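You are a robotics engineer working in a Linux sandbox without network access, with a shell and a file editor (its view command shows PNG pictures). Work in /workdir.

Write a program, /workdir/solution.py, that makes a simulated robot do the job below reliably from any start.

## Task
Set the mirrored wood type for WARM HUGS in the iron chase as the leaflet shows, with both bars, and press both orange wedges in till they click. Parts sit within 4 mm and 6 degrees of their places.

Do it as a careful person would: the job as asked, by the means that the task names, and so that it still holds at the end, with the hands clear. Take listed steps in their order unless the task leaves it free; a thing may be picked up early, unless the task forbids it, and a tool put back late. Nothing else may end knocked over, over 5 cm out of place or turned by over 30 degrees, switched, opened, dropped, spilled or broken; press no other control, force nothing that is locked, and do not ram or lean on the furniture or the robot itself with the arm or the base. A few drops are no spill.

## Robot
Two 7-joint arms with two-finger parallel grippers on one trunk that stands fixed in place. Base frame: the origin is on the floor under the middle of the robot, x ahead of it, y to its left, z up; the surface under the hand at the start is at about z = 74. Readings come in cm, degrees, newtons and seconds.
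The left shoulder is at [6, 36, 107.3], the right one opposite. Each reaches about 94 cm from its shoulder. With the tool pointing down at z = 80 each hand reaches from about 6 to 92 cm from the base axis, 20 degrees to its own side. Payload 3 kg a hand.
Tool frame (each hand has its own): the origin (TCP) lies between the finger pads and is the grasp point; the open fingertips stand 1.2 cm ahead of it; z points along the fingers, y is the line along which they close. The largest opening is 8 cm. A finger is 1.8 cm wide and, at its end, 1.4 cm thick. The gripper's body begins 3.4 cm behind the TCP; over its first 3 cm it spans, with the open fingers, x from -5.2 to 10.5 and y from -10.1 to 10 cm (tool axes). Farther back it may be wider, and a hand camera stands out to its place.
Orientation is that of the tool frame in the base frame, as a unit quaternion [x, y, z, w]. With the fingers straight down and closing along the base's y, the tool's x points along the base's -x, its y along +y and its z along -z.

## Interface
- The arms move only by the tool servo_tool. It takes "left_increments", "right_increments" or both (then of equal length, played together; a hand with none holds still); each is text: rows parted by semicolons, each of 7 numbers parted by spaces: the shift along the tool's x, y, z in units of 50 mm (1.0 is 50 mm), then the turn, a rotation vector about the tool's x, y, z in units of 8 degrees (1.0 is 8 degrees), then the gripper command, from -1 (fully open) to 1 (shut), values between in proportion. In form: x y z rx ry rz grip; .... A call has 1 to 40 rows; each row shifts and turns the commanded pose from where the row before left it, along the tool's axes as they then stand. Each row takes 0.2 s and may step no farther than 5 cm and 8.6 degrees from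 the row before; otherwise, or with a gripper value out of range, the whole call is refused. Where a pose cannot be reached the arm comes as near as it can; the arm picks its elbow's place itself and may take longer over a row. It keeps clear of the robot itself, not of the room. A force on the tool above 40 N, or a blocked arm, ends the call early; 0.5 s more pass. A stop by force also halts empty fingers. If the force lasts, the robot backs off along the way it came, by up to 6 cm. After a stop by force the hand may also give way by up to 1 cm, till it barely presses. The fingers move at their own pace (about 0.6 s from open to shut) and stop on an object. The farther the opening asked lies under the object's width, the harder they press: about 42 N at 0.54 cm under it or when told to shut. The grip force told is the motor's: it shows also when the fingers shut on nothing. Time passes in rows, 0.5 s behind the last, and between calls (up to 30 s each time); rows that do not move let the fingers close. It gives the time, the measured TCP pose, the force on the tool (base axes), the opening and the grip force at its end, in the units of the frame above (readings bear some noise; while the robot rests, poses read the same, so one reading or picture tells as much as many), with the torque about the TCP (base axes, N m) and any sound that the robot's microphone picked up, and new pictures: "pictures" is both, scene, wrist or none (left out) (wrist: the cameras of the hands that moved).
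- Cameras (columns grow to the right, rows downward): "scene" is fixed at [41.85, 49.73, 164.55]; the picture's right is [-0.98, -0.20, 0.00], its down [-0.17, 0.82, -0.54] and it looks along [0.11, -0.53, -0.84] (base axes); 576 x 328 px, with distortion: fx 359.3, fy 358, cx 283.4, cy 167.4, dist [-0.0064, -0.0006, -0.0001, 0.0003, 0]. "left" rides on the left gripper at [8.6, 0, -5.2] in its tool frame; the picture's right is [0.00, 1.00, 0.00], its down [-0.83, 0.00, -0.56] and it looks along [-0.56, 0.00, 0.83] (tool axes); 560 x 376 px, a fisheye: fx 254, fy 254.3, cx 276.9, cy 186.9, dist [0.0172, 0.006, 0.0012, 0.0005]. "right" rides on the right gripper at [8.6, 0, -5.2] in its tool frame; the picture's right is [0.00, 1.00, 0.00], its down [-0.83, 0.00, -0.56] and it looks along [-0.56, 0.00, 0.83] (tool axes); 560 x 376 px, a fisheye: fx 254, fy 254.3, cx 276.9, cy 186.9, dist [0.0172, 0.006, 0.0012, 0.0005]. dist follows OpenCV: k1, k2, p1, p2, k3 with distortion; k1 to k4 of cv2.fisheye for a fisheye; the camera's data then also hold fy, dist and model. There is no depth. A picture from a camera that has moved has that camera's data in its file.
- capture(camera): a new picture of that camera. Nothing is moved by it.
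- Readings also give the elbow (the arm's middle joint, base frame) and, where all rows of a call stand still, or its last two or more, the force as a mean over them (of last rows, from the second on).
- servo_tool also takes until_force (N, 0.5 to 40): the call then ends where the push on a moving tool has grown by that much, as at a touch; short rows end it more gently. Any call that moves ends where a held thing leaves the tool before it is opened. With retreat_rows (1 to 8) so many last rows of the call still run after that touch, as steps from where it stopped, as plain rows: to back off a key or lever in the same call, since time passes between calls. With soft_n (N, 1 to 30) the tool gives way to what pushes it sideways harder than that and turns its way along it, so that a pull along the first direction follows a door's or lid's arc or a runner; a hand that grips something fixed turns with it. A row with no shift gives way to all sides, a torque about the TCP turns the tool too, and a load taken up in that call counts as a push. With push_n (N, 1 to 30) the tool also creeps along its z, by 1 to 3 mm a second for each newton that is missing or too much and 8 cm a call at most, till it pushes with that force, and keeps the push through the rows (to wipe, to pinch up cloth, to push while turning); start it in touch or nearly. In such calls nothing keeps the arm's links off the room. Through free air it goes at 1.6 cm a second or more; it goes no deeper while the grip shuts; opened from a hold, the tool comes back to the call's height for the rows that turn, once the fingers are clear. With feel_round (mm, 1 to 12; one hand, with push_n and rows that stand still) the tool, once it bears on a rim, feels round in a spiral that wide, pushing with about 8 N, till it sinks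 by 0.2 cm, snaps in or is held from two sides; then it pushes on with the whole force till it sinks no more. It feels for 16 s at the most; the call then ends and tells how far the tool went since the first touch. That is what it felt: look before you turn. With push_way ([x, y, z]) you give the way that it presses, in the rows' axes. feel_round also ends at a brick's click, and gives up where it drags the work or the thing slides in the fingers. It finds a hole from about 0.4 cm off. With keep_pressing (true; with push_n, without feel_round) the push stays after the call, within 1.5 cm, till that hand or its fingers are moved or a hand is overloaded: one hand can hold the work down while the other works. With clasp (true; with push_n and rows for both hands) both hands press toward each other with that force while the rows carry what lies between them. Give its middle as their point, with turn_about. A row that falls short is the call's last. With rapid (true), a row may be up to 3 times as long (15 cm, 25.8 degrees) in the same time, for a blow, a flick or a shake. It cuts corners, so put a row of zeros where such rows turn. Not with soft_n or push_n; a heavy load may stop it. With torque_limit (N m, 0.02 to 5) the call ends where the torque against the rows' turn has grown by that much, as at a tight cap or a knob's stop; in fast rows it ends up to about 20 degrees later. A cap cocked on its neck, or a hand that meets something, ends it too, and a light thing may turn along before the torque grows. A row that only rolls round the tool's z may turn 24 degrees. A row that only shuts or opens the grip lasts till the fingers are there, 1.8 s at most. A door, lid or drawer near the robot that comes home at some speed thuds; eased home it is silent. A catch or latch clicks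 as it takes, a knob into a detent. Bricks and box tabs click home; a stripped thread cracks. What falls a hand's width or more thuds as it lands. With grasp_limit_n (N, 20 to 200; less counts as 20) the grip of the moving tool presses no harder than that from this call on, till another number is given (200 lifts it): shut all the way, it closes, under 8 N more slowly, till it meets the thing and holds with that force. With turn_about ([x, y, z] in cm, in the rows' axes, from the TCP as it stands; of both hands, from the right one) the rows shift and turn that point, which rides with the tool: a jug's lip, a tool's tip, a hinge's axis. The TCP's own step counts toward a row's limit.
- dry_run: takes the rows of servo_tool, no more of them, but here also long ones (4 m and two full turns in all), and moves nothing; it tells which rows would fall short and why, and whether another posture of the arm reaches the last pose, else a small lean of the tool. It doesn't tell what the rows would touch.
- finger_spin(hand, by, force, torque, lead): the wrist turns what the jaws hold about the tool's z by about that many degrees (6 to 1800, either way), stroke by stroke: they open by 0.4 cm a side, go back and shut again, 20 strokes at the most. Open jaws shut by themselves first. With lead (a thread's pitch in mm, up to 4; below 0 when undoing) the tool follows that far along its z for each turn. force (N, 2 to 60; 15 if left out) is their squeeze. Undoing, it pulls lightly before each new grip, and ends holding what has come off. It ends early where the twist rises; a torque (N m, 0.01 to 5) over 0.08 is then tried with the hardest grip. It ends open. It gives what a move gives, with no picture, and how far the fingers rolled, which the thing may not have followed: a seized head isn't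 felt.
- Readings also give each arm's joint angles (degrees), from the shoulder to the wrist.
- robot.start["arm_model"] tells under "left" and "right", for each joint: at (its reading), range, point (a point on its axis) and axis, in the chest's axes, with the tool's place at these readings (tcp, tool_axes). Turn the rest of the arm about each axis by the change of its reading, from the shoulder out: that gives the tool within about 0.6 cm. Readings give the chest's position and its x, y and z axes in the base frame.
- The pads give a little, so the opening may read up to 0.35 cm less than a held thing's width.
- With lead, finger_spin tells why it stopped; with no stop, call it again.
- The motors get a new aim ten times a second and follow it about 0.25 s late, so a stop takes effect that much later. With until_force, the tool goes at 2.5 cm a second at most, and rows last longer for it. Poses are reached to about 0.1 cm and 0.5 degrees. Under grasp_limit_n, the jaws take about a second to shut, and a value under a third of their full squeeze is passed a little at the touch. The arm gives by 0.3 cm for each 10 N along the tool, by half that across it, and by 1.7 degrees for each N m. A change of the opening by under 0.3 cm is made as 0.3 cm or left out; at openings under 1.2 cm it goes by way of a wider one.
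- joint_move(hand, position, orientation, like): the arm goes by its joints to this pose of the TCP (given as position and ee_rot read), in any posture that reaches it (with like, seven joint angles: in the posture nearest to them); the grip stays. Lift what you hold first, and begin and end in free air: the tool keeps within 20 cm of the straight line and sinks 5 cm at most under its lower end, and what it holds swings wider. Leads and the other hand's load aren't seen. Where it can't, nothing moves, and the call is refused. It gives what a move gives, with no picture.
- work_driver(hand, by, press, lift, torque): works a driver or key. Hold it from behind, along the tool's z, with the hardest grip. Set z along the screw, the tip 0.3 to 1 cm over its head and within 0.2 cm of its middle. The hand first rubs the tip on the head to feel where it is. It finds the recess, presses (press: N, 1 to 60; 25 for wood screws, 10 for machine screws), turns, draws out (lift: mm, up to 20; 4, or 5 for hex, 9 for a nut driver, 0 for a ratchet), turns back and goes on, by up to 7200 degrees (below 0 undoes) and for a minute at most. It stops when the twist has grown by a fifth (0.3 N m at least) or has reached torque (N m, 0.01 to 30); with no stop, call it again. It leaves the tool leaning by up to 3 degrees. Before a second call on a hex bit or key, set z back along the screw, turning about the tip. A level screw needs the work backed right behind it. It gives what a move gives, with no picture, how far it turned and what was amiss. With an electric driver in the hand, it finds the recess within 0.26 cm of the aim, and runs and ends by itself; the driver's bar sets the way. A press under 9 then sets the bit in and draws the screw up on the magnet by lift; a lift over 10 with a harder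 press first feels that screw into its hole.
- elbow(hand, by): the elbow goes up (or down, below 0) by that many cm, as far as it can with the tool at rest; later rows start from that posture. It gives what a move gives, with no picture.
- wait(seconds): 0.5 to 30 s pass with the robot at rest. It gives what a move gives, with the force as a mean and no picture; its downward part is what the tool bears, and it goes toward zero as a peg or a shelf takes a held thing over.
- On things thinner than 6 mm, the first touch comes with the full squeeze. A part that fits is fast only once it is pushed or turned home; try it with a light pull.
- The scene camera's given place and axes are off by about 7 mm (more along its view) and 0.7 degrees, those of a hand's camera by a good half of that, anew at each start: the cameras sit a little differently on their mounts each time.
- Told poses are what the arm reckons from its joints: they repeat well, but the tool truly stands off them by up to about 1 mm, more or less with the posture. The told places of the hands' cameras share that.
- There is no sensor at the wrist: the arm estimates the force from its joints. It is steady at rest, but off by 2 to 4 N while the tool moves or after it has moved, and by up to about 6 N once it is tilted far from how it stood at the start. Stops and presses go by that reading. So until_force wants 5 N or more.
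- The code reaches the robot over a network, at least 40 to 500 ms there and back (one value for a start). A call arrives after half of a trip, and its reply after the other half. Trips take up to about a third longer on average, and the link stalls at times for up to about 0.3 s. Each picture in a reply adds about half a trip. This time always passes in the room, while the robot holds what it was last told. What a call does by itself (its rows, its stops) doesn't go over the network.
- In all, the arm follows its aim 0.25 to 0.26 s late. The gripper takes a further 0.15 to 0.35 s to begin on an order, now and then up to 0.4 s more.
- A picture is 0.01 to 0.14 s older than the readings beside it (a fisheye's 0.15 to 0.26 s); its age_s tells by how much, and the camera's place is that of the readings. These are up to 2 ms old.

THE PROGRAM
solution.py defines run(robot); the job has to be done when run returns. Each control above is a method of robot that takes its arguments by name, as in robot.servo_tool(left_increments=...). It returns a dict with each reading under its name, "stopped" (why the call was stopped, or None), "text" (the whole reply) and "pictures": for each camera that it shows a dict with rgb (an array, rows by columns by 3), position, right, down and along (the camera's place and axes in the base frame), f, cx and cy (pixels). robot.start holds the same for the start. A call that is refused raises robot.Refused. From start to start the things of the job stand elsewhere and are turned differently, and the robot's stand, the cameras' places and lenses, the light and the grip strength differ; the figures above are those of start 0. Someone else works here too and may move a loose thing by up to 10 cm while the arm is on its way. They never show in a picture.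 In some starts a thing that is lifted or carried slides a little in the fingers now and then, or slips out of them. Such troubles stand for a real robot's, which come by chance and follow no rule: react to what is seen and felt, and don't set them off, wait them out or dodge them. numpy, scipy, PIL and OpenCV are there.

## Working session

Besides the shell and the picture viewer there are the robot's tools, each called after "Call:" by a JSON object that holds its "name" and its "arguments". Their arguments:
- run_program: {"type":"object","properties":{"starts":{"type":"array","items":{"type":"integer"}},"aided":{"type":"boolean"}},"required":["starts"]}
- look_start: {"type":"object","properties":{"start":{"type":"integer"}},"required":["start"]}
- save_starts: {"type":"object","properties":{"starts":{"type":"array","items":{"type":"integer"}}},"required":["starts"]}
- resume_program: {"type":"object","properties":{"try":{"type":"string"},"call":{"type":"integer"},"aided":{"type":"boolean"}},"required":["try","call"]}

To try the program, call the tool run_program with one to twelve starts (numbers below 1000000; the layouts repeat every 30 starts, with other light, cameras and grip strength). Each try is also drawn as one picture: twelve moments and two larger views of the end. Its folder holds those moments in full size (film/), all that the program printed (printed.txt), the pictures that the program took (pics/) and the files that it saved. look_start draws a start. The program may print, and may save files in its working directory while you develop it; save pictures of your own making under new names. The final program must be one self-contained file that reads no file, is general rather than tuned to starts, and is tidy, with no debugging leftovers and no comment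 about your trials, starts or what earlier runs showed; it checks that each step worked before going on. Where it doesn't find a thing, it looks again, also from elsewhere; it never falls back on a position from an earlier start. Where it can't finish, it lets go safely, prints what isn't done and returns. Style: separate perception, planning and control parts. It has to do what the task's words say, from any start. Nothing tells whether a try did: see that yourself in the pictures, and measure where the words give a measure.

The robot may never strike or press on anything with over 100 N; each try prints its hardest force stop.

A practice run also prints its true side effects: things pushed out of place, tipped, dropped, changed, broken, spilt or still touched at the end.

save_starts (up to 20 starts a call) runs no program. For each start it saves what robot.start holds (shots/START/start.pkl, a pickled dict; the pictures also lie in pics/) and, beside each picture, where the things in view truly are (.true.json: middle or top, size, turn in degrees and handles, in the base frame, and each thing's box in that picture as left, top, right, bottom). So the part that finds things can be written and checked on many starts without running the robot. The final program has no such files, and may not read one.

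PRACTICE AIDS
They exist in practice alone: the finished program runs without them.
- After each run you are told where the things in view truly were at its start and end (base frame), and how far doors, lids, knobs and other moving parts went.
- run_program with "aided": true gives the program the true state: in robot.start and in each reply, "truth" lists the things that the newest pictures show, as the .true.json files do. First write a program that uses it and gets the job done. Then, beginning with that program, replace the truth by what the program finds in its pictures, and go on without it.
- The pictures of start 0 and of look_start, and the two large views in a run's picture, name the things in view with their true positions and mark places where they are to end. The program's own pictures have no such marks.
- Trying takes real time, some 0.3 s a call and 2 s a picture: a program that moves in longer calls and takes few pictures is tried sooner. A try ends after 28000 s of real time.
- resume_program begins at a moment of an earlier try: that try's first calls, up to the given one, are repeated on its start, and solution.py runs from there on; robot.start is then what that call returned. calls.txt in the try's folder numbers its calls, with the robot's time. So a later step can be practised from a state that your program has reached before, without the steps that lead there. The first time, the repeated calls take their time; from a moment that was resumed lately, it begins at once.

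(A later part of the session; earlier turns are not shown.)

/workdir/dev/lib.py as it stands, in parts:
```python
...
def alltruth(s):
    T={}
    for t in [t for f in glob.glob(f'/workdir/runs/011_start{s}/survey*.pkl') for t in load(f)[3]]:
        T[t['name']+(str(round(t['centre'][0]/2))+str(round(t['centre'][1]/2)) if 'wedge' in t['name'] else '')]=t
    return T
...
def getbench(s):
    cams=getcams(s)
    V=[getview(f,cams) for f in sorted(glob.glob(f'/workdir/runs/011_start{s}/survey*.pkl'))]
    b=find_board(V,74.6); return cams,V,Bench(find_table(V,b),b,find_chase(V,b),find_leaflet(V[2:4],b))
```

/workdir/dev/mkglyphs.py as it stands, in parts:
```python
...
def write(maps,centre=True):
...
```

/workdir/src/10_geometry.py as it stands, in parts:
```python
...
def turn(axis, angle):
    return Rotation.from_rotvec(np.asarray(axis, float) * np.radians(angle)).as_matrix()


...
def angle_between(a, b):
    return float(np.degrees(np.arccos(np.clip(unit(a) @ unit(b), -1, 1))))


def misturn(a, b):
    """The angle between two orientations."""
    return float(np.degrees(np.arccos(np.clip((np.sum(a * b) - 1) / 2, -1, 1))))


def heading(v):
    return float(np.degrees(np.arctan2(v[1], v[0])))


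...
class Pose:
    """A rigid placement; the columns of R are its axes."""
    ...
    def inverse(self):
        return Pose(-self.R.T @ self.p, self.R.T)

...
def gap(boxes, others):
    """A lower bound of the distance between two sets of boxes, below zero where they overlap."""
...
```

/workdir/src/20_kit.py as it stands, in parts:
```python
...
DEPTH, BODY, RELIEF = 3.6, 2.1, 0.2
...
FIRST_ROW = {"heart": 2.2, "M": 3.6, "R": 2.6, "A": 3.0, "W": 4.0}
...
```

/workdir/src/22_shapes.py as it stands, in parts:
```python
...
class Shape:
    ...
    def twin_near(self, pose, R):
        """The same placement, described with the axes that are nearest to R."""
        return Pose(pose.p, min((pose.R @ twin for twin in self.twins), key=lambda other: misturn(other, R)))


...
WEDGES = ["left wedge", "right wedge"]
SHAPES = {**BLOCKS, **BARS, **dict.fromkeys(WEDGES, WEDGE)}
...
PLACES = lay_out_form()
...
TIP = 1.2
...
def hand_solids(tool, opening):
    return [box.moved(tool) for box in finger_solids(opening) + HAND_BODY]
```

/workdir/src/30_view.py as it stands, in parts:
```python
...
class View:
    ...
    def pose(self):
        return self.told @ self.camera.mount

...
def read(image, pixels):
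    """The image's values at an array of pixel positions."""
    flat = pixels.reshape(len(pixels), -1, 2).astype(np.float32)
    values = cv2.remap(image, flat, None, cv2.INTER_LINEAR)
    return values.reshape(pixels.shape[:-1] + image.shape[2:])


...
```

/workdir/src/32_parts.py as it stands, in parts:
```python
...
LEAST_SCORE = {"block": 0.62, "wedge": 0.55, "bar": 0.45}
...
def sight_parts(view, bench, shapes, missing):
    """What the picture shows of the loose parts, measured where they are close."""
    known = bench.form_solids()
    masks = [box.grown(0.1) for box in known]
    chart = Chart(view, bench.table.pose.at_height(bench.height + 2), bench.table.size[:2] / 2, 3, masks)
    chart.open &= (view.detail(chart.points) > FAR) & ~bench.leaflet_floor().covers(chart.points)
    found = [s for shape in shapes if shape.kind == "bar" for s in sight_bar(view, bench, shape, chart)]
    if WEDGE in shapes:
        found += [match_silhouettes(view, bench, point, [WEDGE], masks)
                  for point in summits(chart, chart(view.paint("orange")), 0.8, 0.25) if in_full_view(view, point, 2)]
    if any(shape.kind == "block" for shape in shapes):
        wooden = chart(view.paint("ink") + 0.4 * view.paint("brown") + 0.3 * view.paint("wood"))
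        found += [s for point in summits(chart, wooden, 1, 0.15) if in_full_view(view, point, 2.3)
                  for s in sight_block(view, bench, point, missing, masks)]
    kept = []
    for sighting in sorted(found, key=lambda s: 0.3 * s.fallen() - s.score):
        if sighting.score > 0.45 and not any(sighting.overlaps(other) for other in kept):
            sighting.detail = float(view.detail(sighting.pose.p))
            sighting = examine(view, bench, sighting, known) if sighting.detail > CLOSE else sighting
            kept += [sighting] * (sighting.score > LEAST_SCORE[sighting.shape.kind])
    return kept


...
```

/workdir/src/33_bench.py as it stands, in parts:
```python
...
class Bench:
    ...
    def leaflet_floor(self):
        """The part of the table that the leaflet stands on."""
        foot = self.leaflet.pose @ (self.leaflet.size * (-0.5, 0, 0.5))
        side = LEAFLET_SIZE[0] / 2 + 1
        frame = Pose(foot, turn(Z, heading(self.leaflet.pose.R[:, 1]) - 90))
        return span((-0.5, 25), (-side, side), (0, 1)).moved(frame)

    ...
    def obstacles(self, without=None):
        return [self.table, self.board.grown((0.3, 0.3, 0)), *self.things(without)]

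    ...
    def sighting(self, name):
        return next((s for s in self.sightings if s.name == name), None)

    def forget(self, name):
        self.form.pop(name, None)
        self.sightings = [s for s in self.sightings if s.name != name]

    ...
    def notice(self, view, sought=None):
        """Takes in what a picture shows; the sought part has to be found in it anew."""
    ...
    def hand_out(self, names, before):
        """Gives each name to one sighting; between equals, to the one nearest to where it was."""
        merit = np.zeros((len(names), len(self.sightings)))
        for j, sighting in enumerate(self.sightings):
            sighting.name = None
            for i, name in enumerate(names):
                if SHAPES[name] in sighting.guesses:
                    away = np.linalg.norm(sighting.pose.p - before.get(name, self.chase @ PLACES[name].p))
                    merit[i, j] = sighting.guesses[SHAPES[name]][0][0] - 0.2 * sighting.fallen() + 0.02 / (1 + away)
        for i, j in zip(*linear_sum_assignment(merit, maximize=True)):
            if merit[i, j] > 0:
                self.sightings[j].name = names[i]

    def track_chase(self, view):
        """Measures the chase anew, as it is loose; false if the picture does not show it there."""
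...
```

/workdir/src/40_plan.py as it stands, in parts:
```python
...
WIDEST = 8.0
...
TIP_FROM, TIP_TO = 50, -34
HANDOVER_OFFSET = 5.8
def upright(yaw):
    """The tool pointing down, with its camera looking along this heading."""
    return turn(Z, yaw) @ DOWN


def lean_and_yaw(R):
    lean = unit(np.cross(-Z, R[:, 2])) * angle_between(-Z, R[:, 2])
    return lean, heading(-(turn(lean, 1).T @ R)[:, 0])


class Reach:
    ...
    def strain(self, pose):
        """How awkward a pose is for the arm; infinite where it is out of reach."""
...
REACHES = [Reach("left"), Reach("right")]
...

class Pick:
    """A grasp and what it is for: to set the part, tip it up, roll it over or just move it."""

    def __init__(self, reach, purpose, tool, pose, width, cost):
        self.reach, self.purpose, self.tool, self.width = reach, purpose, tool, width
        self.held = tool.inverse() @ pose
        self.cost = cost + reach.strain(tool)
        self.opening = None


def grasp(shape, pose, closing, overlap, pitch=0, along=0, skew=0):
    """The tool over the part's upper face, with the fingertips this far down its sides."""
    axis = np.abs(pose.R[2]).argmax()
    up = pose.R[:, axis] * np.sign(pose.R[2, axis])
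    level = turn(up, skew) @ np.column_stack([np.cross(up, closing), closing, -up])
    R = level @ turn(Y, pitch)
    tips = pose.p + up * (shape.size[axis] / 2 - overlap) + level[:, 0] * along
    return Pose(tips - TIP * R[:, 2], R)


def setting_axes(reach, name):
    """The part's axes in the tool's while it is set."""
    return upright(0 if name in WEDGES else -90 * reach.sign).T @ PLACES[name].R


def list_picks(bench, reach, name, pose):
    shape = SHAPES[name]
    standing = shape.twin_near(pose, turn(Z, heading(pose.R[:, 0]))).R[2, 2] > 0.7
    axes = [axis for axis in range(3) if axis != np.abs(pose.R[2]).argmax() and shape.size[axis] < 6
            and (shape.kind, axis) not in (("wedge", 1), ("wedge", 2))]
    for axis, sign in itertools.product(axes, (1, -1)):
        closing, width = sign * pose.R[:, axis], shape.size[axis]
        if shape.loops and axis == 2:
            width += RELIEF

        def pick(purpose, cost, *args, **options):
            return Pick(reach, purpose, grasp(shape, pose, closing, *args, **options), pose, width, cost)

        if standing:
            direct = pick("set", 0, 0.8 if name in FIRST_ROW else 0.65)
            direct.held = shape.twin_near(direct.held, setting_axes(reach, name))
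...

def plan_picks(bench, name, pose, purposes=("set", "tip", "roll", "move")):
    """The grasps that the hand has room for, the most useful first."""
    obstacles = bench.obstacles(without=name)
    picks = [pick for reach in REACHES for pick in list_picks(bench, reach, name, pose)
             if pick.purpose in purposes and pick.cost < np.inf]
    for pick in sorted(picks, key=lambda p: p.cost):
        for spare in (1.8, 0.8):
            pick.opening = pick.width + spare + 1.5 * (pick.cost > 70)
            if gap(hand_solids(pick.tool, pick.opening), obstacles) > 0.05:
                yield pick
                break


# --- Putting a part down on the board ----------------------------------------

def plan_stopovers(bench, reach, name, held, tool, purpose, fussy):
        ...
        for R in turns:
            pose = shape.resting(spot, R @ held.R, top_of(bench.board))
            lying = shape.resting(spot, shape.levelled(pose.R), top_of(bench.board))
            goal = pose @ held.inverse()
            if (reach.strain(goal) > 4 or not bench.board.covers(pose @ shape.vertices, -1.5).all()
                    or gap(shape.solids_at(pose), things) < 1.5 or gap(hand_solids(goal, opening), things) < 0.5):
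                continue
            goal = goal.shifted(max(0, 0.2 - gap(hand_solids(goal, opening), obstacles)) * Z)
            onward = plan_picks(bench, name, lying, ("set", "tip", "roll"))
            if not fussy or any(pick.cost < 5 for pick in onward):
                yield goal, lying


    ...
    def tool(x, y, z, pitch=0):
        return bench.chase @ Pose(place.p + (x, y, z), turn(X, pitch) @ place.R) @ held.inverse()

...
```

```bash
cd /workdir && cat src/60_job.py; cat dev/t_plan.py dev/build.py dev/lib.py
```

```text
# =============================================================================
# The job
# =============================================================================

TRIES_PER_PART = 14
HARDEST_PRESS = 33


class Job:
    def __init__(self, robot):
        self.sounds = []
        self.arms = {reach.side: Arm(robot, reach, self.sounds) for reach in REACHES}
        self.bench = self.arm = self.held = None

    # --- Getting about ---

    def use(self, reach):
        """Makes this the working arm; the other one gets out of the way."""
        if self.arm and self.arm.reach is not reach:
            self.park()
        self.arm = self.arms[reach.side]
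        return self.arm

    def route(self, arm, goal):
        return plan_route(self.bench, arm.reach, arm.aim, goal, max(arm.asked, arm.opening), arm.load)

    def travel(self, goal, arm=None):
        arm = arm or self.arm
        way = self.route(arm, goal)
        if not way:
            raise Setback("there is no clear way")
        arm.move(*way, step=3.0 if arm.load else 4.5)

    def reachable(self, reach, goal, *onward):
        arm = self.arms[reach.side]
        way = self.route(arm, goal)
        return bool(way) and arm.can_follow([*way, *onward])

    def park(self, arm=None):
        arm = arm or self.arm
        self.travel(arm.reach.park, arm)

    def look_from(self, reach, pose):
        arm = self.use(reach)
        arm.asked = WIDEST
        self.travel(pose)
        return arm.look()

    # --- Learning the bench ---

    def first_look(self):
        """Finds the board, the chase and the leaflet from high up."""
        views = []
        for places in (((40, 22, 98), (60, 22, 103)), ((36, 16, 106), (54, 16, 108)), ((48, 34, 104),)):
            for arm in self.arms.values():
                arm.move(arm.reach.park)
            for arm in self.arms.values():
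                for x, y, z in places:
                    arm.move(Pose((x, y * arm.reach.sign, z), upright(0)))
                    views.append(arm.look())
                arm.move(arm.reach.park)
            self.bench = find_bench(views, TABLE_HEIGHT)
            if self.bench:
                return views
        raise Setback("the board, the chase or the leaflet is not to be seen")

    def calibrate(self, reach, touch):
        """Learns how the camera sits from views of the chase, whose height is felt."""
        bench = self.bench
        views = [self.look_from(reach, pose) for pose in plan_calibration(bench, reach)]
        if touch:
            bench.chase, _ = calibrate(views, bench.chase, 0.3)
            spot = Pose(bench.chase @ vec(0, 2 * reach.sign, TIP), upright(-90 * reach.sign))
            self.arm.asked = 3.0
            self.travel(spot.shifted(1.5 * Z))
            if not self.arm.feel(spot.shifted(-1.5 * Z), step=0.15, force=6):
                raise Setback("the chase's bed is not to be felt")
            bench.chase = bench.chase.at_height(self.arm.pose.p[2] - TIP - 0.02)
            self.arm.move(spot.shifted(5 * Z))
        chase, support = calibrate(views, bench.chase, 0.01)
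        note("calibrated", reach.side, chase.p, support, self.arm.camera.mount.p, turn_vector(self.arm.camera.mount.R))  #dbg
        if support < 0.4:
            raise Setback("the views of the chase do not agree")
        bench.chase = chase

    def prepare(self):
        views = self.first_look()
        nearer = sorted(REACHES, key=lambda reach: np.linalg.norm(self.bench.chase.p - reach.shoulder))
        for reach in nearer:
            self.calibrate(reach, touch=reach is nearer[0])
        surveys = sorted(plan_surveys(self.bench), key=lambda survey: survey[0] is nearer[0])
        views += [self.look_from(*survey) for survey in surveys]
        chase = self.bench.chase
        self.bench = find_bench(views, chase.p[2] - BED - BOARD) or self.bench
        self.bench.chase = chase
        for view in views:
            self.bench.notice(view)
        log_bench(self.bench)  #dbg

    def search(self, name, near):
        """Looks over the table until the part shows, first round where it was."""
        for reach, pose in sorted(plan_surveys(self.bench), key=lambda s: np.linalg.norm(s[1].p - near)):
            for shift in (0, 7):
                self.bench.notice(self.look_from(reach, pose.shifted(shift * (Z + Y * reach.sign) * 0.5)))
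                if self.bench.sighting(name):
                    return
        raise Setback(f"the {name} is not to be seen")

    def find_chase_again(self):
        """After it has been moved: looks from higher up."""
        arm, bench = self.arm, self.bench
        self.travel(Pose(bench.chase @ vec(-6, 0, 20), upright(0)))
        view = arm.look()
        bench.chase = find_chase([view], bench.board) or bench.chase
        if not bench.track_chase(view):
            raise Setback("the chase is not to be seen")

    def locate(self, name, again):
        """The part's pose as a close view shows it; after a setback, a view from another side."""
        bench, shape = self.bench, SHAPES[name]
        near = bench.chase.p
        for _ in range(4):
            if not bench.sighting(name):
                self.search(name, near)
            pose = bench.sighting(name).guesses[shape][0][1]
            near, pick = pose.p, next(plan_picks(bench, name, pose), None)
            looks = (look for look in plan_looks(bench, shape, near, pick) if self.reachable(*look))
            choices = list(itertools.islice(looks, 1 + again % 4))
            if not choices:
                raise Setback(f"there is no close view of the {name}")
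            earlier = bench.sightings[:]
            view = self.look_from(*choices[-1])
            bench.notice(view, sought=name)
            found = bench.sighting(name)
            log_sighting(name, found)  #dbg
            if found and found not in earlier and found.detail > CLOSE + 2:
                return found.guesses[shape][0][1]
        raise Setback(f"the {name} is not to be made out")

    # --- Handling a part ---

    def take(self, name, pick):
        arm = self.use(pick.reach)
        arm.asked = pick.opening
        self.travel(pick.tool.shifted(2.2 * Z))
        if arm.feel(pick.tool, step=0.4) > 0.25:
            raise Setback(f"the fingers met something at the {name}")
        if not arm.clasp(pick.width, 1.5 if pick.purpose == "move" else 0.2):
            raise Setback(f"the fingers missed the {name}")
        self.bench.forget(name)
        self.hold(name, arm.pose.inverse() @ pick.tool @ pick.held)
        arm.move(arm.aim.at_height(self.bench.height + CARRY_HEIGHT), step=1.5)

    def hold(self, name, held):
        self.bench.in_hand, self.held = name, held
        self.arm.load = SHAPES[name].solids_at(held)

    def let_go(self, spare, lying):
        """Opens the fingers and lifts the hand off the part, which is expected to lie so."""
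        arm, name = self.arm, self.bench.in_hand
        self.bench.in_hand = None
        self.bench.expect(name, lying)
        arm.release(spare)
        arm.move(arm.aim.shifted(1.5 * Z), arm.aim.at_height(max(arm.aim.p[2] + 2, lying.p[2] + 5.5)), step=1.0)

    def check_hold(self, view):
        """Measures how the part sits between the fingers; false if that is not to be made out."""
        name = self.bench.in_hand
        score, held = measure_held(view, SHAPES[name], self.held)
        log_hold(self, name, score, held)  #dbg
        if score > LEAST_SCORE[SHAPES[name].kind]:
            self.hold(name, held)
            view.load = SHAPES[name].solids_at(view.tool @ held)
        return score > LEAST_SCORE[SHAPES[name].kind]

    def put_down(self, purpose="move"):
        """Leaves the held part on a free spot of the board."""
        arm, name = self.arm, self.bench.in_hand
        self.check_hold(arm.look())
        stops = itertools.chain.from_iterable(
            itertools.islice(plan_stopovers(self.bench, arm.reach, name, self.held, arm.aim, purpose, fussy), 8)
            for fussy in (True, False))
        goal, lying = next((stop for stop in stops if self.reachable(arm.reach, stop[0])), (None, None))
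        if goal is None:
            raise Setback(f"there is no room for the {name}")
        self.travel(goal.shifted(2.5 * Z))
        arm.feel(goal.shifted(-0.05 * Z), step=0.25, force=6)
        self.let_go(0.8, lying)

    def roll_over(self):
        """A bar that lies on its side is passed to the other hand, which holds it upright."""
        giver, name = self.arm, self.bench.in_hand
        taker = next(arm for arm in self.arms.values() if arm is not giver)
        self.travel(plan_handover(self.bench, giver.reach, taker.reach, self.held)[0])
        self.check_hold(giver.look())
        _, taking, held = plan_handover(self.bench, giver.reach, taker.reach, self.held)
        ready = taking @ Pose((2, 0, -5))
        try:
            taker.asked = BAR[1] + 2.4
            taker.move(ready.shifted(15 * taker.reach.sign * Y), ready)
            taker.move(taking @ Pose((0, 0, -2.5)), step=1.5)
            if taker.feel(taking, step=0.4) > 0.25 or not taker.clasp(BAR[1], 0.25):
                raise Setback(f"the other hand missed the {name}")
            giver.release(2.0)
            self.arm, giver, taker = taker, taker, giver
            self.hold(name, held)
        finally:
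            taker.release(2.0)
            clear = taker.aim @ Pose((0, 0, -5))
            taker.move(clear, clear.shifted(15 * taker.reach.sign * Y), taker.reach.park, step=3.0)
        self.travel(Pose(giver.aim.p - 5 * Z, upright(-90 * giver.reach.sign)))
        self.put_down()

    def set_in_chase(self):
        arm, bench, name = self.arm, self.bench, self.bench.in_hand
        wanted = setting_axes(arm.reach, name)
        for attempt in range(5 if name in WEDGES else 3):
            above = plan_setting(bench, arm.reach, name, self.held, attempt)[0][1]
            self.travel(Pose(above.p, bench.chase.R @ PLACES[name].R @ wanted.T).at_height(bench.height + CARRY_HEIGHT))
            view = arm.look()
            tips = self.held.inverse() @ (TIP * Z) if self.check_hold(view) else None
            if (tips is None or misturn(self.held.R, wanted) > 9 or np.abs(tips[:2]).max() > 0.55
                    or not 0.2 < SHAPES[name].size[2] / 2 - tips[2] < 1.2):
                raise Setback(f"the {name} sits badly in the fingers")
            if not bench.track_chase(view):
                self.find_chase_again()
                continue
            if self.bring_home(plan_setting(bench, arm.reach, name, self.held, attempt)):
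                self.let_go(0.5, bench.chase @ PLACES[name])
                return self.check_setting(name)
            arm.move(arm.aim.at_height(bench.height + CARRY_HEIGHT), step=1.0)
        raise Setback(f"the {name} does not go in")

    def bring_home(self, legs):
        """False if the part lands on something on its way down."""
        arm = self.arm
        arm.move(legs[0][1], step=1.0)
        for kind, goal in legs[1:]:
            if kind == "push":
                arm.push(goal, step=0.1)
            elif arm.feel(goal, step=0.25) > 0.3:
                return False
        if legs[-1][0] == "push":
            arm.push(Pose(arm.pose.p, arm.aim.R), step=0.1)
        return True

    def check_setting(self, name):
        """Looks whether the part just let go lies at its place."""
        arm, bench, shape = self.arm, self.bench, SHAPES[name]
        arm.asked = WIDEST
        arm.move(arm.aim.shifted((4 if shape.kind == "bar" else 1) * Z))
        view = arm.look()
        bench.track_chase(view)
        score, pose = measure(view, bench, shape, bench.chase @ PLACES[name], bench.form_solids())
        log_setting(bench, name, score, pose)  #dbg
        if score > LEAST_SCORE[shape.kind] + 0.1:
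            bench.seat(name, pose)

    def advance(self, name, again):
        """Takes the part one step on: into the chase, or to where and how it can be set from."""
        pose = self.locate(name, again)
        if self.bench.seat(name, pose):
            return
        for pick in itertools.islice(plan_picks(self.bench, name, pose), 12):
            home = self.bench.chase @ PLACES[name] @ pick.held.inverse()
            onward = [pose.shifted(5 * Z) for pose in (pick.tool, home)] + [home] if pick.purpose == "set" else []
            if self.reachable(pick.reach, pick.tool, *onward):
                break
        else:
            raise Setback(f"there is no way to take the {name}")
        note("PICK", name, pick.reach.side, pick.purpose, pick.tool.p, lean_and_yaw(pick.tool.R), pick.cost)  #dbg
        self.take(name, pick)
        if pick.purpose == "set":
            self.set_in_chase()
        elif pick.purpose == "roll":
            self.roll_over()
        else:
            self.put_down(pick.purpose)

    def recover(self):
        """Gets the hand empty and clear."""
        arm, bench, name = self.arm, self.bench, self.bench.in_hand
        if name and arm.opening > arm.asked + 0.3:
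            arm.held_width = arm.opening
            try:
                return self.put_down()
            except Setback:
                if arm.opening > arm.asked + 0.3:
                    arm.held_width = None
                    arm.feel(arm.aim.at_height(bench.height + TIP + 0.3), step=0.4, force=6)
        if bench.in_hand:
            pose = arm.pose @ self.held
            self.let_go(1.0, SHAPES[name].resting(pose.p, SHAPES[name].levelled(pose.R), bench.ground(pose.p)))
        else:
            arm.release(0.6)
            arm.move(arm.aim.at_height(max(arm.aim.p[2], bench.height + TRAVEL_HEIGHT)), step=1.5)

    def set_parts(self, names, tries):
        """Sets the parts in this order."""
        setbacks = 0
        while name := next((name for name in names if name not in self.bench.form), None):
            tries[name] += 1
            if tries[name] > TRIES_PER_PART:
                raise Setback(f"the {name} could not be set")
            try:
                self.advance(name, setbacks)
                setbacks = 0
            except Setback as setback:
                print(f"{name}: {setback}")
                note("SETBACK", name, setback)  #dbg
                setbacks += 1
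                self.recover()

    def inspect(self):
        """Looks over the form from above; a part that is not at its place counts as loose again."""
        bench = self.bench
        reach = min(REACHES, key=lambda reach: np.linalg.norm(bench.chase.p - reach.shoulder))
        view = self.look_from(reach, Pose(bench.chase @ vec(3, 0, 12), upright(0)))
        bench.track_chase(view)
        for name in [name for name in bench.form if name not in BARS]:
            score, pose = measure(view, bench, SHAPES[name], bench.chase @ bench.form[name], bench.form_solids(name))
            log_setting(bench, name, score, pose)  #dbg
            if score < LEAST_SCORE[SHAPES[name].kind] or not bench.seat(name, pose):
                bench.expect(name, pose)

    def press(self, name):
        """Presses the wedge with the shut fingers, a little harder each time, until it clicks."""
        bench = self.bench
        head = Pose(bench.chase @ (bench.form[name].p + (WEDGE.size[2] / 2 + TIP) * Z - 0.1 * X),
                    bench.chase.R @ upright(0))
        arm = self.use(min(REACHES, key=lambda reach: reach.strain(head) + 2 * (reach is not self.arm.reach)))
        arm.asked = 0.0
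        self.travel(head.shifted(1.5 * Z))
        arm.move(head.shifted(0.4 * Z), step=0.5)
        rest, heard = arm.force[2], self.sounds.count("snap")
        while (self.sounds.count("snap") == heard and arm.force[2] - rest < HARDEST_PRESS
               and arm.aim.p[2] > head.p[2] - 1.6):
            arm.push(arm.aim.shifted(-0.08 * Z), step=0.1)
        note("PRESSED", name, arm.force, arm.pose.p - head.p, self.sounds)  #dbg
        arm.push(head.shifted(0.3 * Z), step=0.04)
        arm.move(head.shifted(4 * Z), step=1.0)

    def clicked(self):
        return self.sounds.count("snap") - self.sounds.count("pop")

    def work(self):
        self.prepare()
        tries = dict.fromkeys(PLACES, 0)
        for names in (list(PLACES)[:-len(WEDGES)], list(PLACES)):
            while not all(name in self.bench.form for name in names):
                self.set_parts(names, tries)
                self.inspect()
        for name in WEDGES * 3:
            if self.clicked() < len(WEDGES):
                self.press(name)
        self.inspect()

    def undone(self):
        form = self.bench.form if self.bench else {}
        jobs = [f"the {name} is not set" for name in PLACES if name not in form]
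        return jobs + ["the wedges have not both clicked"] * (self.clicked() < len(WEDGES))

    def finish(self):
        if self.bench and self.arm:
            self.recover()
            self.park()


def run(robot):
    job = Job(robot)
    for step in (job.work, job.finish):
        try:
            step()
        except (Setback, robot.Refused) as trouble:
            print("Stopped:", trouble)
    print("Not done: " + "; ".join(job.undone()) if job.undone() else "The form is set and locked.")
exec(open('/workdir/dev/lib.py').read())
os.chdir('/workdir')
for s in [int(a) for a in sys.argv[1:]] or (0,2,4,5,9,11,16,17,22,24,25,29):
    cams,V,B=getbench(s); t0=time.time()
    for v in V: B.notice(v)
    print('START',s,'%.1fs'%(time.time()-t0),'missing',[n for n in PLACES if not B.sighting(n)],'extra',[(x.shape.kind,x.pose.p,round(x.score,2)) for x in B.sightings if not x.name]); line=''
    for n in PLACES:
        if not B.sighting(n): continue
        pose=B.sighting(n).guesses[SHAPES[n]][0][1]; t0=time.time(); line+=' | '+n+':'
        for k in range(4):
            pk=next(plan_picks(B,n,pose),None); lk=next(plan_looks(B,SHAPES[n],pose.p,pk),None)
            if not lk: line+=' NOLOOK'
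            if not pk: line+=' NONE'; break
            line+=' %s%s%.0f'%(pk.reach.side[0].upper(),pk.purpose,pk.cost); B.forget(n)
            if not plan_route(B,pk.reach,pk.reach.park,pk.tool,pk.opening,[]): line+=' NOROUTE'
            if pk.purpose=='set': L=plan_setting(B,pk.reach,n,pk.held,0); break
            if pk.purpose=='roll': break
            st=next(plan_stopovers(B,pk.reach,n,pk.held,pk.tool,pk.purpose,True),None)
            if not st: line+=' NOSTOP'; break
            pose=st[1]
        B.form[n]=PLACES[n]; dt=time.time()-t0
        if dt>3: line+=' (%.0fs)'%dt
    print(line)
import glob,sys
final=len(sys.argv)>1
t=''.join(open(f).read() for f in sorted(glob.glob('/workdir/src/*.py')) if not (final and 'debug' in f))
if final: t=''.join(l for l in t.splitlines(True) if '#dbg' not in l)
compile(t,'solution','exec'); open('/workdir/solution.py','w').write(t); print(len(t.splitlines()),'lines')
import glob,pickle,sys,time,os
sys.path.insert(0,'/workdir/dev')
for _f in sorted(glob.glob('/workdir/src/*.py')): exec(compile(open(_f).read(),_f,'exec'))
from cam import load,save
np.set_printoptions(suppress=True,linewidth=200,precision=2)
def getview(f,cams):
    d=load(f); pic,p,R,T=d[:4]; op=d[4] if len(d)>4 else 8
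    side='left' if 'left' in f.split('/')[-1] else 'right'
    tool=Pose(p,R); v=View(pic,cams[side],tool,hand_solids(tool,op)); v.truth=T; return v
def alltruth(s):
    T={}
    for t in [t for f in glob.glob(f'/workdir/runs/011_start{s}/survey*.pkl') for t in load(f)[3]]:
        T[t['name']+(str(round(t['centre'][0]/2))+str(round(t['centre'][1]/2)) if 'wedge' in t['name'] else '')]=t
    return T
def draw(v,items,scale=2,gain=1.4):
    im=cv2.resize(np.clip(v.lens['rgb']*gain,0,255).astype(np.uint8),None,fx=scale,fy=scale,interpolation=cv2.INTER_CUBIC)
    for P,c in items:
        for q in v.project(P).reshape(-1,2): cv2.circle(im,tuple(np.round((q+.5)*scale-.5).astype(int).tolist()),1,c,-1)
    return im
TN={'heart block':'heart','snowflake block':'snowflake','fir block':'fir','brown reglet bar':'reglet','blue foot stick':'foot stick',**{f'letter {c.lower()} block':c for c in 'MRAWSGUH'}}
def getcams(s):
    cams={'left':Camera(),'right':Camera()}
    for k in cams:
        f=f'/workdir/tmp/mount_{s}_{k}.pkl'
        if os.path.exists(f): cams[k].mount=Pose(*load(f))
    return cams
def crop(v,p,items,r=60,scale=3,gain=1.4):
    im=draw(v,items,scale,gain); c=((v.project(p)+.5)*scale).astype(int); im=np.pad(im,((r*scale,)*2,(r*scale,)*2,(0,0)))
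    c=np.clip(c,0,[im.shape[1]-2*r*scale,im.shape[0]-2*r*scale])
    return im[c[1]:c[1]+2*r*scale,c[0]:c[0]+2*r*scale].copy()
def sheet(tiles,n):
    tiles=list(tiles); tiles+=[tiles[0]*0]*(-len(tiles)%n)
    return np.vstack([np.hstack(tiles[i:i+n]) for i in range(0,len(tiles),n)])
def getbench(s):
    cams=getcams(s)
    V=[getview(f,cams) for f in sorted(glob.glob(f'/workdir/runs/011_start{s}/survey*.pkl'))]
    b=find_board(V,74.6); return cams,V,Bench(find_table(V,b),b,find_chase(V,b),find_leaflet(V[2:4],b))
```

View /workdir/start0/pics/000_scene.png

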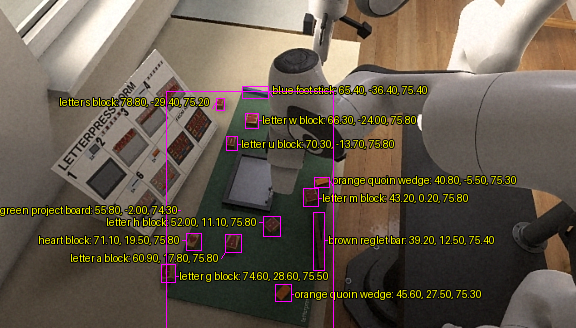

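```bash
cd /workdir && python - <<'E'
import re
p='src/32_parts.py'; t=open(p).read()
t=t.replace("""            kept += [sighting] * (sighting.score > LEAST_SCORE[sighting.shape.kind])
""","""            if sighting.score > LEAST_SCORE[sighting.shape.kind]:
                kept.append(sighting)
""")
open(p,'w').write(t)
E
time python dev/t_plan.py 0 2 4 2>&1 | tail -30
```

```text
START 0 4.7s missing [] extra []
 | heart: Lset2 | M: Lmove50 Rset4 | R: Rset0 | A: Lset1 | W: Rset0 | reglet: Lset0 | snowflake: Rset1 | S: Rmove54 Rset0 | G: Lset2 | U: Rmove50 Rset0 | H: Lset1 | fir: Rset0 | foot stick: Rset0 | left wedge: Lmove50 Ltip0 Lset0 | right wedge: Rmove50 Rtip0 Rset0
START 2 5.4s missing [] extra []
 | heart: Lmove50 Lset3 | M: Lset0 | R: Lset3 | A: Lset1 | W: Rmove51 Rset1 | reglet: Lset0 | snowflake: Lset0 | S: Rset6 | G: Lset1 | U: Rset4 | H: Lset0 | fir: Rset2 | foot stick: Lset0 | left wedge: Lmove50 Ltip0 Lset0 | right wedge: Lmove50 Ltip0 Lset0
START 4 4.6s missing [] extra [('bar', array([34.99, 15.23, 74.85]), 0.8)]
 | heart: Lset0 | M: Lset0 | R: Rmove50 Rset2 | A: Lmove50 Lset4 | W: Rset0 | reglet: NONE | snowflake: Lset0 | S: Rset1 | G: Lmove50 Lset3 | U: Rset0 | H: Lset0 | fir: Rset0 | foot stick: Rset1 | left wedge: Lset0 | right wedge: Rmove50 Rtip0 Rset0
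real	0m27.185s
user	0m31.034s
sys	0m0.288s
```

```bash
cd /workdir && (python dev/t_plan.py 5 9 11 16 17 > tmp/a.txt 2>&1 &  python dev/t_plan.py 22 24 25 29 > tmp/b.txt 2>&1; wait); cat tmp/a.txt tmp/b.txt; cat > dev/t_x.py <<'E'
exec(open('/workdir/dev/lib.py').read())
cams,V,B=getbench(4)
for v in V:
    B.notice(v)
    print([(s.name,s.pose.p,round(s.score,2),round(s.detail,1)) for s in B.sightings if s.shape.kind=='bar'])
print([t for t in alltruth(4).values() if 'reglet' in t['name']])
E
python dev/t_x.py
```

```text
START 5 7.0s missing [] extra []
 | heart: Lset0 | M: Lset0 | R: Rset0 | A: Lset2 | W: NONE | reglet: Lset0 | snowflake: Lset0 | S: Rmove52 Rset1 | G: Lmove50 Lset1 | U: Rset3 | H: Lset1 | fir: Rset0 | foot stick: Lset0 | left wedge: Lmove50 Ltip0 Lset0 | right wedge: Rtip0 Rset0
START 9 5.4s missing [] extra []
 | heart: Lset0 | M: Lset0 | R: Lset1 | A: Lset0 | W: Lset0 | reglet: Lset0 | snowflake: Lset0 | S: Rset2 | G: Lset0 | U: Rset1 | H: Lset0 | fir: Lset0 | foot stick: Rset2 | left wedge: Lmove50 Ltip0 Lset0 | right wedge: Rtip0 Lset0
START 11 4.6s missing [] extra []
 | heart: Lset0 | M: Lset0 | R: Lset3 | A: Lset1 | W: Rmove53 Lset4 | reglet: Lset0 | snowflake: Lset0 | S: Rmove53 Lset3 | G: Lmove50 Lset0 | U: Lset2 | H: Lset0 | fir: Rset3 | foot stick: Lset3 | left wedge: Lmove53 Ltip0 Lset0 (3s) | right wedge: NONE
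START 16 6.0s missing [] extra []
 | heart: Lmove50 Lset0 | M: Lset3 | R: Rset0 | A: Lmove76 Lset1 | W: Rset0 | reglet: Lset0 | snowflake: Lset0 | S: Rmove50 Rset1 | G: Lmove50 Lset2 | U: Rset0 | H: Lset1 | fir: Rset1 | foot stick: Rset0 | left wedge: Ltip0 Lset0 | right wedge: Rmove50 Rtip0 Rset0
START 17 5.3s missing [] extra []
 | heart: Lset1 | M: Lset0 | R: Rset1 | A: Lmove50 Lset2 | W: Rmove55 Rset2 | reglet: Lset0 | snowflake: Lset0 | S: Rset1 | G: Lset0 | U: Lset0 | H: Lset0 | fir: Rmove50 Rset1 | foot stick: Rset1 | left wedge: Lmove50 Ltip0 Lset0 | right wedge: Ltip0 Lset0
START 22 7.7s missing [] extra []
 | heart: Lset0 | M: Lset0 | R: Rmove50 Lset5 (4s) | A: Lmove56 Lset1 | W: Rmove50 Lset5 (14s) | reglet: Lset0 | snowflake: Lset0 | S: Rmove51 Lset0 (3s) | G: Lset0 | U: Rset4 | H: Lset0 | fir: Rset4 | foot stick: Rmove70 Lset1 | left wedge: Lmove53 Ltip2 Lset0 | right wedge: Rmove50 Rtip1 Rset1
START 24 6.5s missing [] extra []
 | heart: Lset0 | M: Lmove50 Lset4 | R: Rset4 | A: Lset0 | W: Rset0 | reglet: Lset0 | snowflake: Lset0 | S: Rset3 | G: Lmove50 Lset0 | U: Rset1 | H: Lset0 | fir: Rset0 | foot stick: Rset2 | left wedge: Lmove50 Ltip0 Lset0 | right wedge: Rtip0 Rset1
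START 25 5.7s missing [] extra []
 | heart: Lmove50 Lset1 | M: Lset0 | R: Rmove50 Rset3 | A: Lset0 | W: Rset0 | reglet: Lset0 | snowflake: Lset0 | S: Rmove50 Rset1 | G: Lset0 | U: Rmove50 Rset4 | H: Lset0 | fir: Rset0 | foot stick: Lset0 | left wedge: Lmove50 Ltip0 Lset0 | right wedge: Rtip0 Rtip0 Rset0
START 29 5.4s missing [] extra []
 | heart: Lset1 | M: Lset0 | R: Rset0 | A: Lmove54 Lset3 | W: Rmove50 Rset0 | reglet: Lset0 | snowflake: Lset0 | S: Rset1 | G: Lset0 | U: Rset1 | H: Lset1 | fir: Rset1 | foot stick: Rset0 | left wedge: Lmove50 Ltip0 Lset0 | right wedge: Rset1
[('reglet', array([43.4 , 14.76, 75.45]), 0.89, 7.4)]
[('reglet', array([43.4 , 14.76, 75.45]), 0.89, 7.4), ('foot stick', array([ 41.52, -19.07,  75.45]), 1.0, 8.3), (None, array([34.99, 15.23, 74.85]), 0.8, 4.5)]
[('reglet', array([43.4 , 14.76, 75.45]), 0.89, 7.4), ('foot stick', array([ 41.52, -19.07,  75.45]), 1.0, 8.3), (None, array([34.99, 15.23, 74.85]), 0.8, 4.5)]
[('reglet', array([43.4 , 14.76, 75.45]), 0.89, 7.4), ('foot stick', array([ 41.52, -19.07,  75.45]), 1.0, 8.3), (None, array([34.99, 15.23, 74.85]), 0.8, 4.5)]
[('reglet', array([43.4 , 14.76, 75.45]), 0.89, 7.4), ('foot stick', array([ 41.52, -19.07,  75.45]), 1.0, 8.3), (None, array([34.99, 15.23, 74.85]), 0.8, 4.5)]
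[('reglet', array([43.4 , 14.76, 75.45]), 0.89, 7.4), ('foot stick', array([ 41.52, -19.07,  75.45]), 1.0, 8.3), (None, array([34.99, 15.23, 74.85]), 0.8, 4.5)]
[{'name': 'brown reglet bar', 'centre': [43.4, 14.9, 75.4], 'size': [15.4, 1.2, 1.7], 'yaw': -170.0, 'tilt': 0, 'foot_top_z': [74.6, 76.3]}]
```

```bash
cd /workdir && cat > dev/t_x.py <<'E'
exec(open('/workdir/dev/lib.py').read())
for s,n in ((4,'reglet'),(5,'W'),(11,'right wedge')):
    cams,V,B=getbench(s)
    for v in V: B.notice(v)
    for m in list(PLACES)[:list(PLACES).index(n)]: B.forget(m); B.form[m]=PLACES[m]
    pose=B.sighting(n).guesses[SHAPES[n]][0][1]
    print(s,n,pose.p,heading(pose.R[:,0]),angle_between(pose.R[:,2],Z),'chase',B.chase.p,'leaf',B.leaflet_floor().pose.p, [(t['centre'],t['yaw'],t['tilt']) for t in alltruth(s).values() if np.linalg.norm(pose.p-t['centre'])<3])
    obs=B.obstacles(without=n)
    picks=[p for r in REACHES for p in list_picks(B,r,n,pose)]
    print(len(picks),sum(p.cost<np.inf for p in picks))
    for p in sorted(picks,key=lambda p:p.cost)[:8]:
        H=hand_solids(p.tool,p.width+0.8)
        g=np.array([[gap([h],[o]) for o in obs] for h in H]); i,j=np.unravel_index(g.argmin(),g.shape)
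        print('  ',p.reach.side,p.purpose,round(p.cost,1),p.tool.p,lean_and_yaw(p.tool.R),'gap %.2f'%g.min(),i,j,obs[j].pose.p,obs[j].size)
E
python dev/t_x.py
```

```text
4 reglet [43.4  14.76 75.45] 6.000000000000001 0.00011459347208369784 chase [60.  3. 75.] leaf [90.39  3.96 74.5 ] [([43.4, 14.9, 75.4], -170.0, 0)]
124 124
   left set 0.0 [43.4  14.76 76.85] (array([ 0., -0.,  0.]), 6.000000000000001) gap -0.15 2 26 [34.99 15.23 74.85] [16.4  2.2  1.9]
   left set 0.0 [43.4  14.76 76.85] (array([ 0., -0.,  0.]), -174.00000000000003) gap -0.15 0 26 [34.99 15.23 74.85] [16.4  2.2  1.9]
   right set 3.6 [43.4  14.76 76.85] (array([ 0., -0.,  0.]), 6.000000000000001) gap -0.15 2 26 [34.99 15.23 74.85] [16.4  2.2  1.9]
   right set 3.6 [43.4  14.76 76.85] (array([ 0., -0.,  0.]), -174.00000000000003) gap -0.15 0 26 [34.99 15.23 74.85] [16.4  2.2  1.9]
   left move 50.0 [43.4  14.76 76.6 ] (array([ 0., -0.,  0.]), 6.000000000000001) gap -0.40 2 26 [34.99 15.23 74.85] [16.4  2.2  1.9]
   left move 50.0 [43.4  14.76 76.6 ] (array([ 0., -0.,  0.]), -174.00000000000003) gap -0.40 0 26 [34.99 15.23 74.85] [16.4  2.2  1.9]
   right move 53.0 [43.4  14.76 76.6 ] (array([ 0., -0.,  0.]), 6.000000000000001) gap -0.40 2 26 [34.99 15.23 74.85] [16.4  2.2  1.9]
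   right move 53.0 [43.4  14.76 76.6 ] (array([ 0., -0.,  0.]), -174.00000000000003) gap -0.40 0 26 [34.99 15.23 74.85] [16.4  2.2  1.9]
5 W [ 88.43 -28.4   75.05] 174.0 0.00011459347208369784 chase [65.  -1.5 75. ] leaf [93.81  1.97 74.5 ] [([88.8, -28.7, 75.2], 172.0, 0)]
242 20
   right move 55.5 [ 88.13 -28.37  76.36] (array([ -1.57, -14.92,   0.  ]), -6.000000000000016) gap -2.63 4 2 [93.83  1.97 84.71] [33. 44. 12.]
   right move 56.1 [ 87.84 -28.34  76.24] (array([ -3.14, -29.84,   0.  ]), -6.000000000000016) gap -2.79 4 2 [93.83  1.97 84.71] [33. 44. 12.]
   right move 56.9 [ 88.13 -28.37  76.36] (array([ -1.57, -14.92,   0.  ]), 174.0) gap -2.63 4 2 [93.83  1.97 84.71] [33. 44. 12.]
   right move 57.5 [ 87.84 -28.34  76.24] (array([ -3.14, -29.84,   0.  ]), 174.0) gap -2.79 4 2 [93.83  1.97 84.71] [33. 44. 12.]
   right move 58.5 [ 88.13 -28.37  76.66] (array([ -1.57, -14.92,   0.  ]), -6.000000000000016) gap -2.62 4 2 [93.83  1.97 84.71] [33. 44. 12.]
   right move 59.1 [ 87.84 -28.34  76.54] (array([ -3.14, -29.84,   0.  ]), -6.000000000000016) gap -2.78 4 2 [93.83  1.97 84.71] [33. 44. 12.]
   right move 59.9 [ 88.13 -28.37  76.66] (array([ -1.57, -14.92,   0.  ]), 174.0) gap -2.62 4 2 [93.83  1.97 84.71] [33. 44. 12.]
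   right move 60.5 [ 87.84 -28.34  76.54] (array([ -3.14, -29.84,   0.  ]), 174.0) gap -2.78 4 2 [93.83  1.97 84.71] [33. 44. 12.]
11 right wedge [59.9  10.35 75.3 ] 24.0 72.00000000003723 chase [70. 13. 75.] leaf [100.7  11.7  74.5] [([60.1, 10.2, 75.3], 27.0, 90)]
120 66
   left move 50.0 [59.78 10.63 76.25] (array([-16.44,  -7.32,   0.  ]), -66.0) gap -0.51 2 8 [63.75 13.   75.6 ] [ 1.3 18.2  1.2]
   right move 52.7 [59.78 10.63 76.25] (array([-16.44,  -7.32,   0.  ]), 114.0) gap -0.51 0 8 [63.75 13.   75.6 ] [ 1.3 18.2  1.2]
   left move 53.0 [59.9  10.35 76.3 ] (array([-2.74, -1.22,  0.  ]), -66.0) gap -0.53 2 8 [63.75 13.   75.6 ] [ 1.3 18.2  1.2]
   left move 53.0 [59.66 10.89 76.11] (array([-30.15, -13.42,   0.  ]), -66.0) gap -0.47 2 8 [63.75 13.   75.6 ] [ 1.3 18.2  1.2]
   left move 53.0 [59.74 10.71 76.53] (array([-16.44,  -7.32,   0.  ]), -66.0) gap -0.47 2 8 [63.75 13.   75.6 ] [ 1.3 18.2  1.2]
   right move 55.1 [59.9  10.35 76.3 ] (array([-2.74, -1.22,  0.  ]), 114.00000000000001) gap -0.53 0 8 [63.75 13.   75.6 ] [ 1.3 18.2  1.2]
   right move 55.7 [59.74 10.71 76.53] (array([-16.44,  -7.32,   0.  ]), 114.0) gap -0.47 0 8 [63.75 13.   75.6 ] [ 1.3 18.2  1.2]
   left move 56.0 [60.03 10.06 76.28] (array([10.96,  4.88, -0.  ]), -66.0) gap -0.63 2 8 [63.75 13.   75.6 ] [ 1.3 18.2  1.2]
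```

```bash
cd /workdir && python - <<'E'
p='src/40_plan.py'; t=open(p).read()
old=t[t.index("class Pick:"):t.index("def plan_picks(")]
new='''class Pick:
    """A grasp and what it is for: to set the part, tip it up, roll it over or just move it.

    If the tool comes at the part askew, the part turns square to the pads as they shut.
    """

    def __init__(self, reach, purpose, square, pose, width, cost, askew=np.eye(3)):
        self.reach, self.purpose, self.width = reach, purpose, width
        self.tool = Pose(pose.p + askew @ (square.p - pose.p), askew @ square.R)
        self.held = square.inverse() @ pose
        self.cost = cost + reach.strain(self.tool)
        self.spread = (np.abs((self.tool.R[:, 1] @ pose.R)) @ np.ones(3) - 1) * 2.5
        self.opening = None


def grasp(shape, pose, closing, overlap, pitch=0, along=0):
    """The tool over the part's upper face, with the fingertips this far down its sides."""
    axis = np.abs(pose.R[2]).argmax()
    up = pose.R[:, axis] * np.sign(pose.R[2, axis])
    level = np.column_stack([np.cross(up, closing), closing, -up])
    R = level @ turn(Y, pitch)
    tips = pose.p + up * (shape.size[axis] / 2 - overlap) + level[:, 0] * along
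    return Pose(tips - TIP * R[:, 2], R)


def setting_axes(reach, name):
    """The part's axes in the tool's while it is set."""
    return upright(0 if name in WEDGES else -90 * reach.sign).T @ PLACES[name].R


def list_picks(bench, reach, name, pose):
    shape = SHAPES[name]
    standing = shape.twin_near(pose, turn(Z, heading(pose.R[:, 0]))).R[2, 2] > 0.7
    axes = [axis for axis in range(3) if axis != np.abs(pose.R[2]).argmax() and shape.size[axis] < 6
            and (shape.kind, axis) != ("wedge", 1)]
    for axis, sign in itertools.product(axes, (1, -1)):
        closing, width = sign * pose.R[:, axis], shape.size[axis] + RELIEF * (shape.kind == "block" and axis == 2)

        def pick(purpose, cost, *args, askew=np.eye(3), **options):
            return Pick(reach, purpose, grasp(shape, pose, closing, *args, **options), pose, width, cost, askew)

        if standing:
            direct = pick("set", 0, 0.8 if name in FIRST_ROW else 0.65)
            direct.held = shape.twin_near(direct.held, setting_axes(reach, name))
            if misturn(direct.held.R, setting_axes(reach, name)) < 1:
                direct.cost += reach.strain(bench.chase @ PLACES[name] @ direct.held.inverse())
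                yield direct
        elif shape.kind == "bar":
            yield pick("roll", 0, 0.75, along=HANDOVER_OFFSET)
        elif axis != 2:
            tip = pick("tip", 0, 0.55 if shape.kind == "wedge" else 0.8, TIP_FROM)
            foot_to_robot = pose.R[0, 2] > 0.7 or pose.R[2, 2] < -0.7
            if foot_to_robot and abs(lean_and_yaw(tip.tool.R)[1]) < 30:
                yield tip
        slants = [(np.eye(3), 0)] + [(turn(about, angle), 20) for about, most in ((Z, 20), (np.cross(closing, Z), 15))
                                     for angle in (most, -most)]
        for (overlap, a), (pitch, b), (askew, c) in itertools.product(
                ((0.9, 0), (0.6, 3)), ((0, 0), (15, 3), (-15, 3), (30, 6), (-30, 6)), slants):
            yield pick("move", 50 + a + b + c + 10 * (axis == 2), overlap, pitch, askew=askew)


'''
t=t.replace(old,new)
t=t.replace("pick.opening = pick.width + spare + 1.5 * (pick.cost > 70)","pick.opening = min(pick.width + spare + pick.spread, WIDEST)")
open(p,'w').write(t)
p='src/33_bench.py'; t=open(p).read()
t=t.replace("""                self.sightings[j].name = names[i]
""","""                self.sightings[j].name = names[i]
        self.sightings = [s for s in self.sightings if s.name or s.shape.kind != "bar"]
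""")
open(p,'w').write(t)
E
(python dev/t_plan.py 4 5 > tmp/a.txt 2>&1 &  python dev/t_plan.py 11 22 > tmp/b.txt 2>&1; wait); cat tmp/a.txt tmp/b.txt; python dev/build.py
```

```text
START 4 6.6s missing [] extra []
 | heart: Lset0 | M: Lset0 | R: Rmove50 Rset2 | A: Lmove50 Lset4 | W: Rset0 | reglet: Lset0 | snowflake: Lset0 | S: Rset1 | G: Lmove50 Lset3 | U: Rset0 | H: Lset0 | fir: Rset0 | foot stick: Rset1 | left wedge: Lset0 | right wedge: Rmove50 Rtip0 Rset0
START 5 5.7s missing [] extra []
 | heart: Lset0 | M: Lset0 | R: Rset0 | A: Lset2 | W: Rmove72 Rset4 | reglet: Lset0 | snowflake: Lset0 | S: Rmove52 Rset1 | G: Lmove50 Lset1 | U: Rset3 | H: Lset1 | fir: Rset0 | foot stick: Lset0 | left wedge: Lmove50 Ltip0 Lset0 | right wedge: Rtip0 Rset0
START 11 6.5s missing [] extra []
 | heart: Lset0 | M: Lset0 | R: Lset3 | A: Lset1 | W: Rmove53 Lset4 | reglet: Lset0 | snowflake: Lset0 | S: Rmove53 Lset3 (4s) | G: Lmove50 Lset0 | U: Lset2 | H: Lset0 | fir: Rset3 | foot stick: Lset3 | left wedge: Lmove53 Ltip0 Lset0 (9s) | right wedge: Lmove80 Ltip0 Lset0 (9s)
START 22 5.8s missing [] extra []
 | heart: Lset0 | M: Lset0 | R: Rmove50 Lset5 (6s) | A: Lmove56 Lset1 | W: Rmove50 Lset5 (23s) | reglet: Lset0 | snowflake: Lset0 | S: Rmove51 Lset0 (6s) | G: Lset0 | U: Rset4 | H: Lset0 | fir: Rset4 | foot stick: Rmove70 Lset1 | left wedge: Lmove53 Ltip2 Lset0 | right wedge: Rmove50 Rtip1 Rset1
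1934 lines
```

```bash
cd /workdir && python - <<'E'
p='src/40_plan.py'; t=open(p).read()
old=t[t.index("def list_picks("):t.index("# --- Putting a part down")]
new='''def pinches(shape, pose):
    """The directions along which the fingers can shut on a part, with its axis and width there."""
    for axis in range(3):
        if axis != np.abs(pose.R[2]).argmax() and shape.size[axis] < 6 and (shape.kind, axis) != ("wedge", 1):
            width = shape.size[axis] + (RELIEF if shape.kind == "block" and axis == 2 else 0)
            yield from ((sign * pose.R[:, axis], axis, width) for sign in (1, -1))


def useful_picks(bench, reach, name, pose):
    """The grasps that get a part into the chase or onto its foot."""
    shape = SHAPES[name]
    standing = shape.twin_near(pose, turn(Z, heading(pose.R[:, 0]))).R[2, 2] > 0.7
    for closing, axis, width in pinches(shape, pose):
        if standing:
            pick = Pick(reach, "set", grasp(shape, pose, closing, 0.8 if name in FIRST_ROW else 0.65), pose, width)
            pick.held = shape.twin_near(pick.held, setting_axes(reach, name))
            if misturn(pick.held.R, setting_axes(reach, name)) < 1:
                pick.cost += reach.strain(bench.chase @ PLACES[name] @ pick.held.inverse())
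                yield pick
        elif shape.kind == "bar":
            yield Pick(reach, "roll", grasp(shape, pose, closing, 0.75, along=HANDOVER_OFFSET), pose, width)
        elif axis != 2:
            tool = grasp(shape, pose, closing, 0.55 if shape.kind == "wedge" else 0.8, TIP_FROM)
            foot_to_robot = pose.R[0, 2] > 0.7 or pose.R[2, 2] < -0.7
            if foot_to_robot and abs(lean_and_yaw(tool.R)[1]) < 30:
                yield Pick(reach, "tip", tool, pose, width)


def moving_picks(bench, reach, name, pose):
    """Any grasps that will lift a part, also where it is hemmed in or far off."""
    shape = SHAPES[name]
    for closing, axis, width in pinches(shape, pose):
        slants = [(np.eye(3), 0)] + [(turn(about, angle), 20) for about, most in ((Z, 20), (np.cross(closing, Z), 15))
                                     for angle in (most, -most)]
        for (overlap, a), (pitch, b), (askew, c) in itertools.product(
                ((0.9, 0), (0.6, 3)), ((0, 0), (15, 3), (-15, 3), (30, 6), (-30, 6)), slants):
            cost = 50 + a + b + c + 10 * (axis == 2)
            yield Pick(reach, "move", grasp(shape, pose, closing, overlap, pitch), pose, width, cost, askew)


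def plan_picks(bench, name, pose, kinds=(useful_picks, moving_picks)):
    """The grasps that the hand has room for, the most useful first."""
    obstacles = bench.obstacles(without=name)
    for kind in kinds:
        picks = [pick for reach in REACHES for pick in kind(bench, reach, name, pose) if pick.cost < np.inf]
        for pick in sorted(picks, key=lambda p: p.cost):
            for spare in (1.8, 0.8):
                pick.opening = min(pick.width + spare + pick.spread, WIDEST)
                if gap(hand_solids(pick.tool, pick.opening), obstacles) > 0.05:
                    yield pick
                    break


'''
t=t.replace(old,new)
t=t.replace("def __init__(self, reach, purpose, square, pose, width, cost, askew=np.eye(3)):","def __init__(self, reach, purpose, square, pose, width, cost=0, askew=np.eye(3)):")
t=t.replace('''plan_picks(bench, name, lying, ("set", "tip", "roll"))''','''plan_picks(bench, name, lying, [useful_picks])''')
t=t.replace("self.spread = (np.abs((self.tool.R[:, 1] @ pose.R)) @ np.ones(3) - 1) * 2.5","self.spread = 2.5 * (np.abs(self.tool.R[:, 1] @ pose.R).sum() - 1)")
open(p,'w').write(t)
E
python dev/t_plan.py 22; python dev/build.py
```

```text
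START 22 5.8s missing [] extra []
 | heart: Lset0 | M: Lset0 | R: Rmove50 Lset5 | A: Lmove56 Lset1 | W: Rmove50 Lset5 | reglet: Lset0 | snowflake: Lset0 | S: Rmove51 Lset0 | G: Lset0 | U: Rset4 | H: Lset0 | fir: Rset4 | foot stick: Rmove70 Lset1 | left wedge: Lmove53 Ltip2 Lset0 | right wedge: Rmove50 Rtip1 Rset1
1943 lines
```

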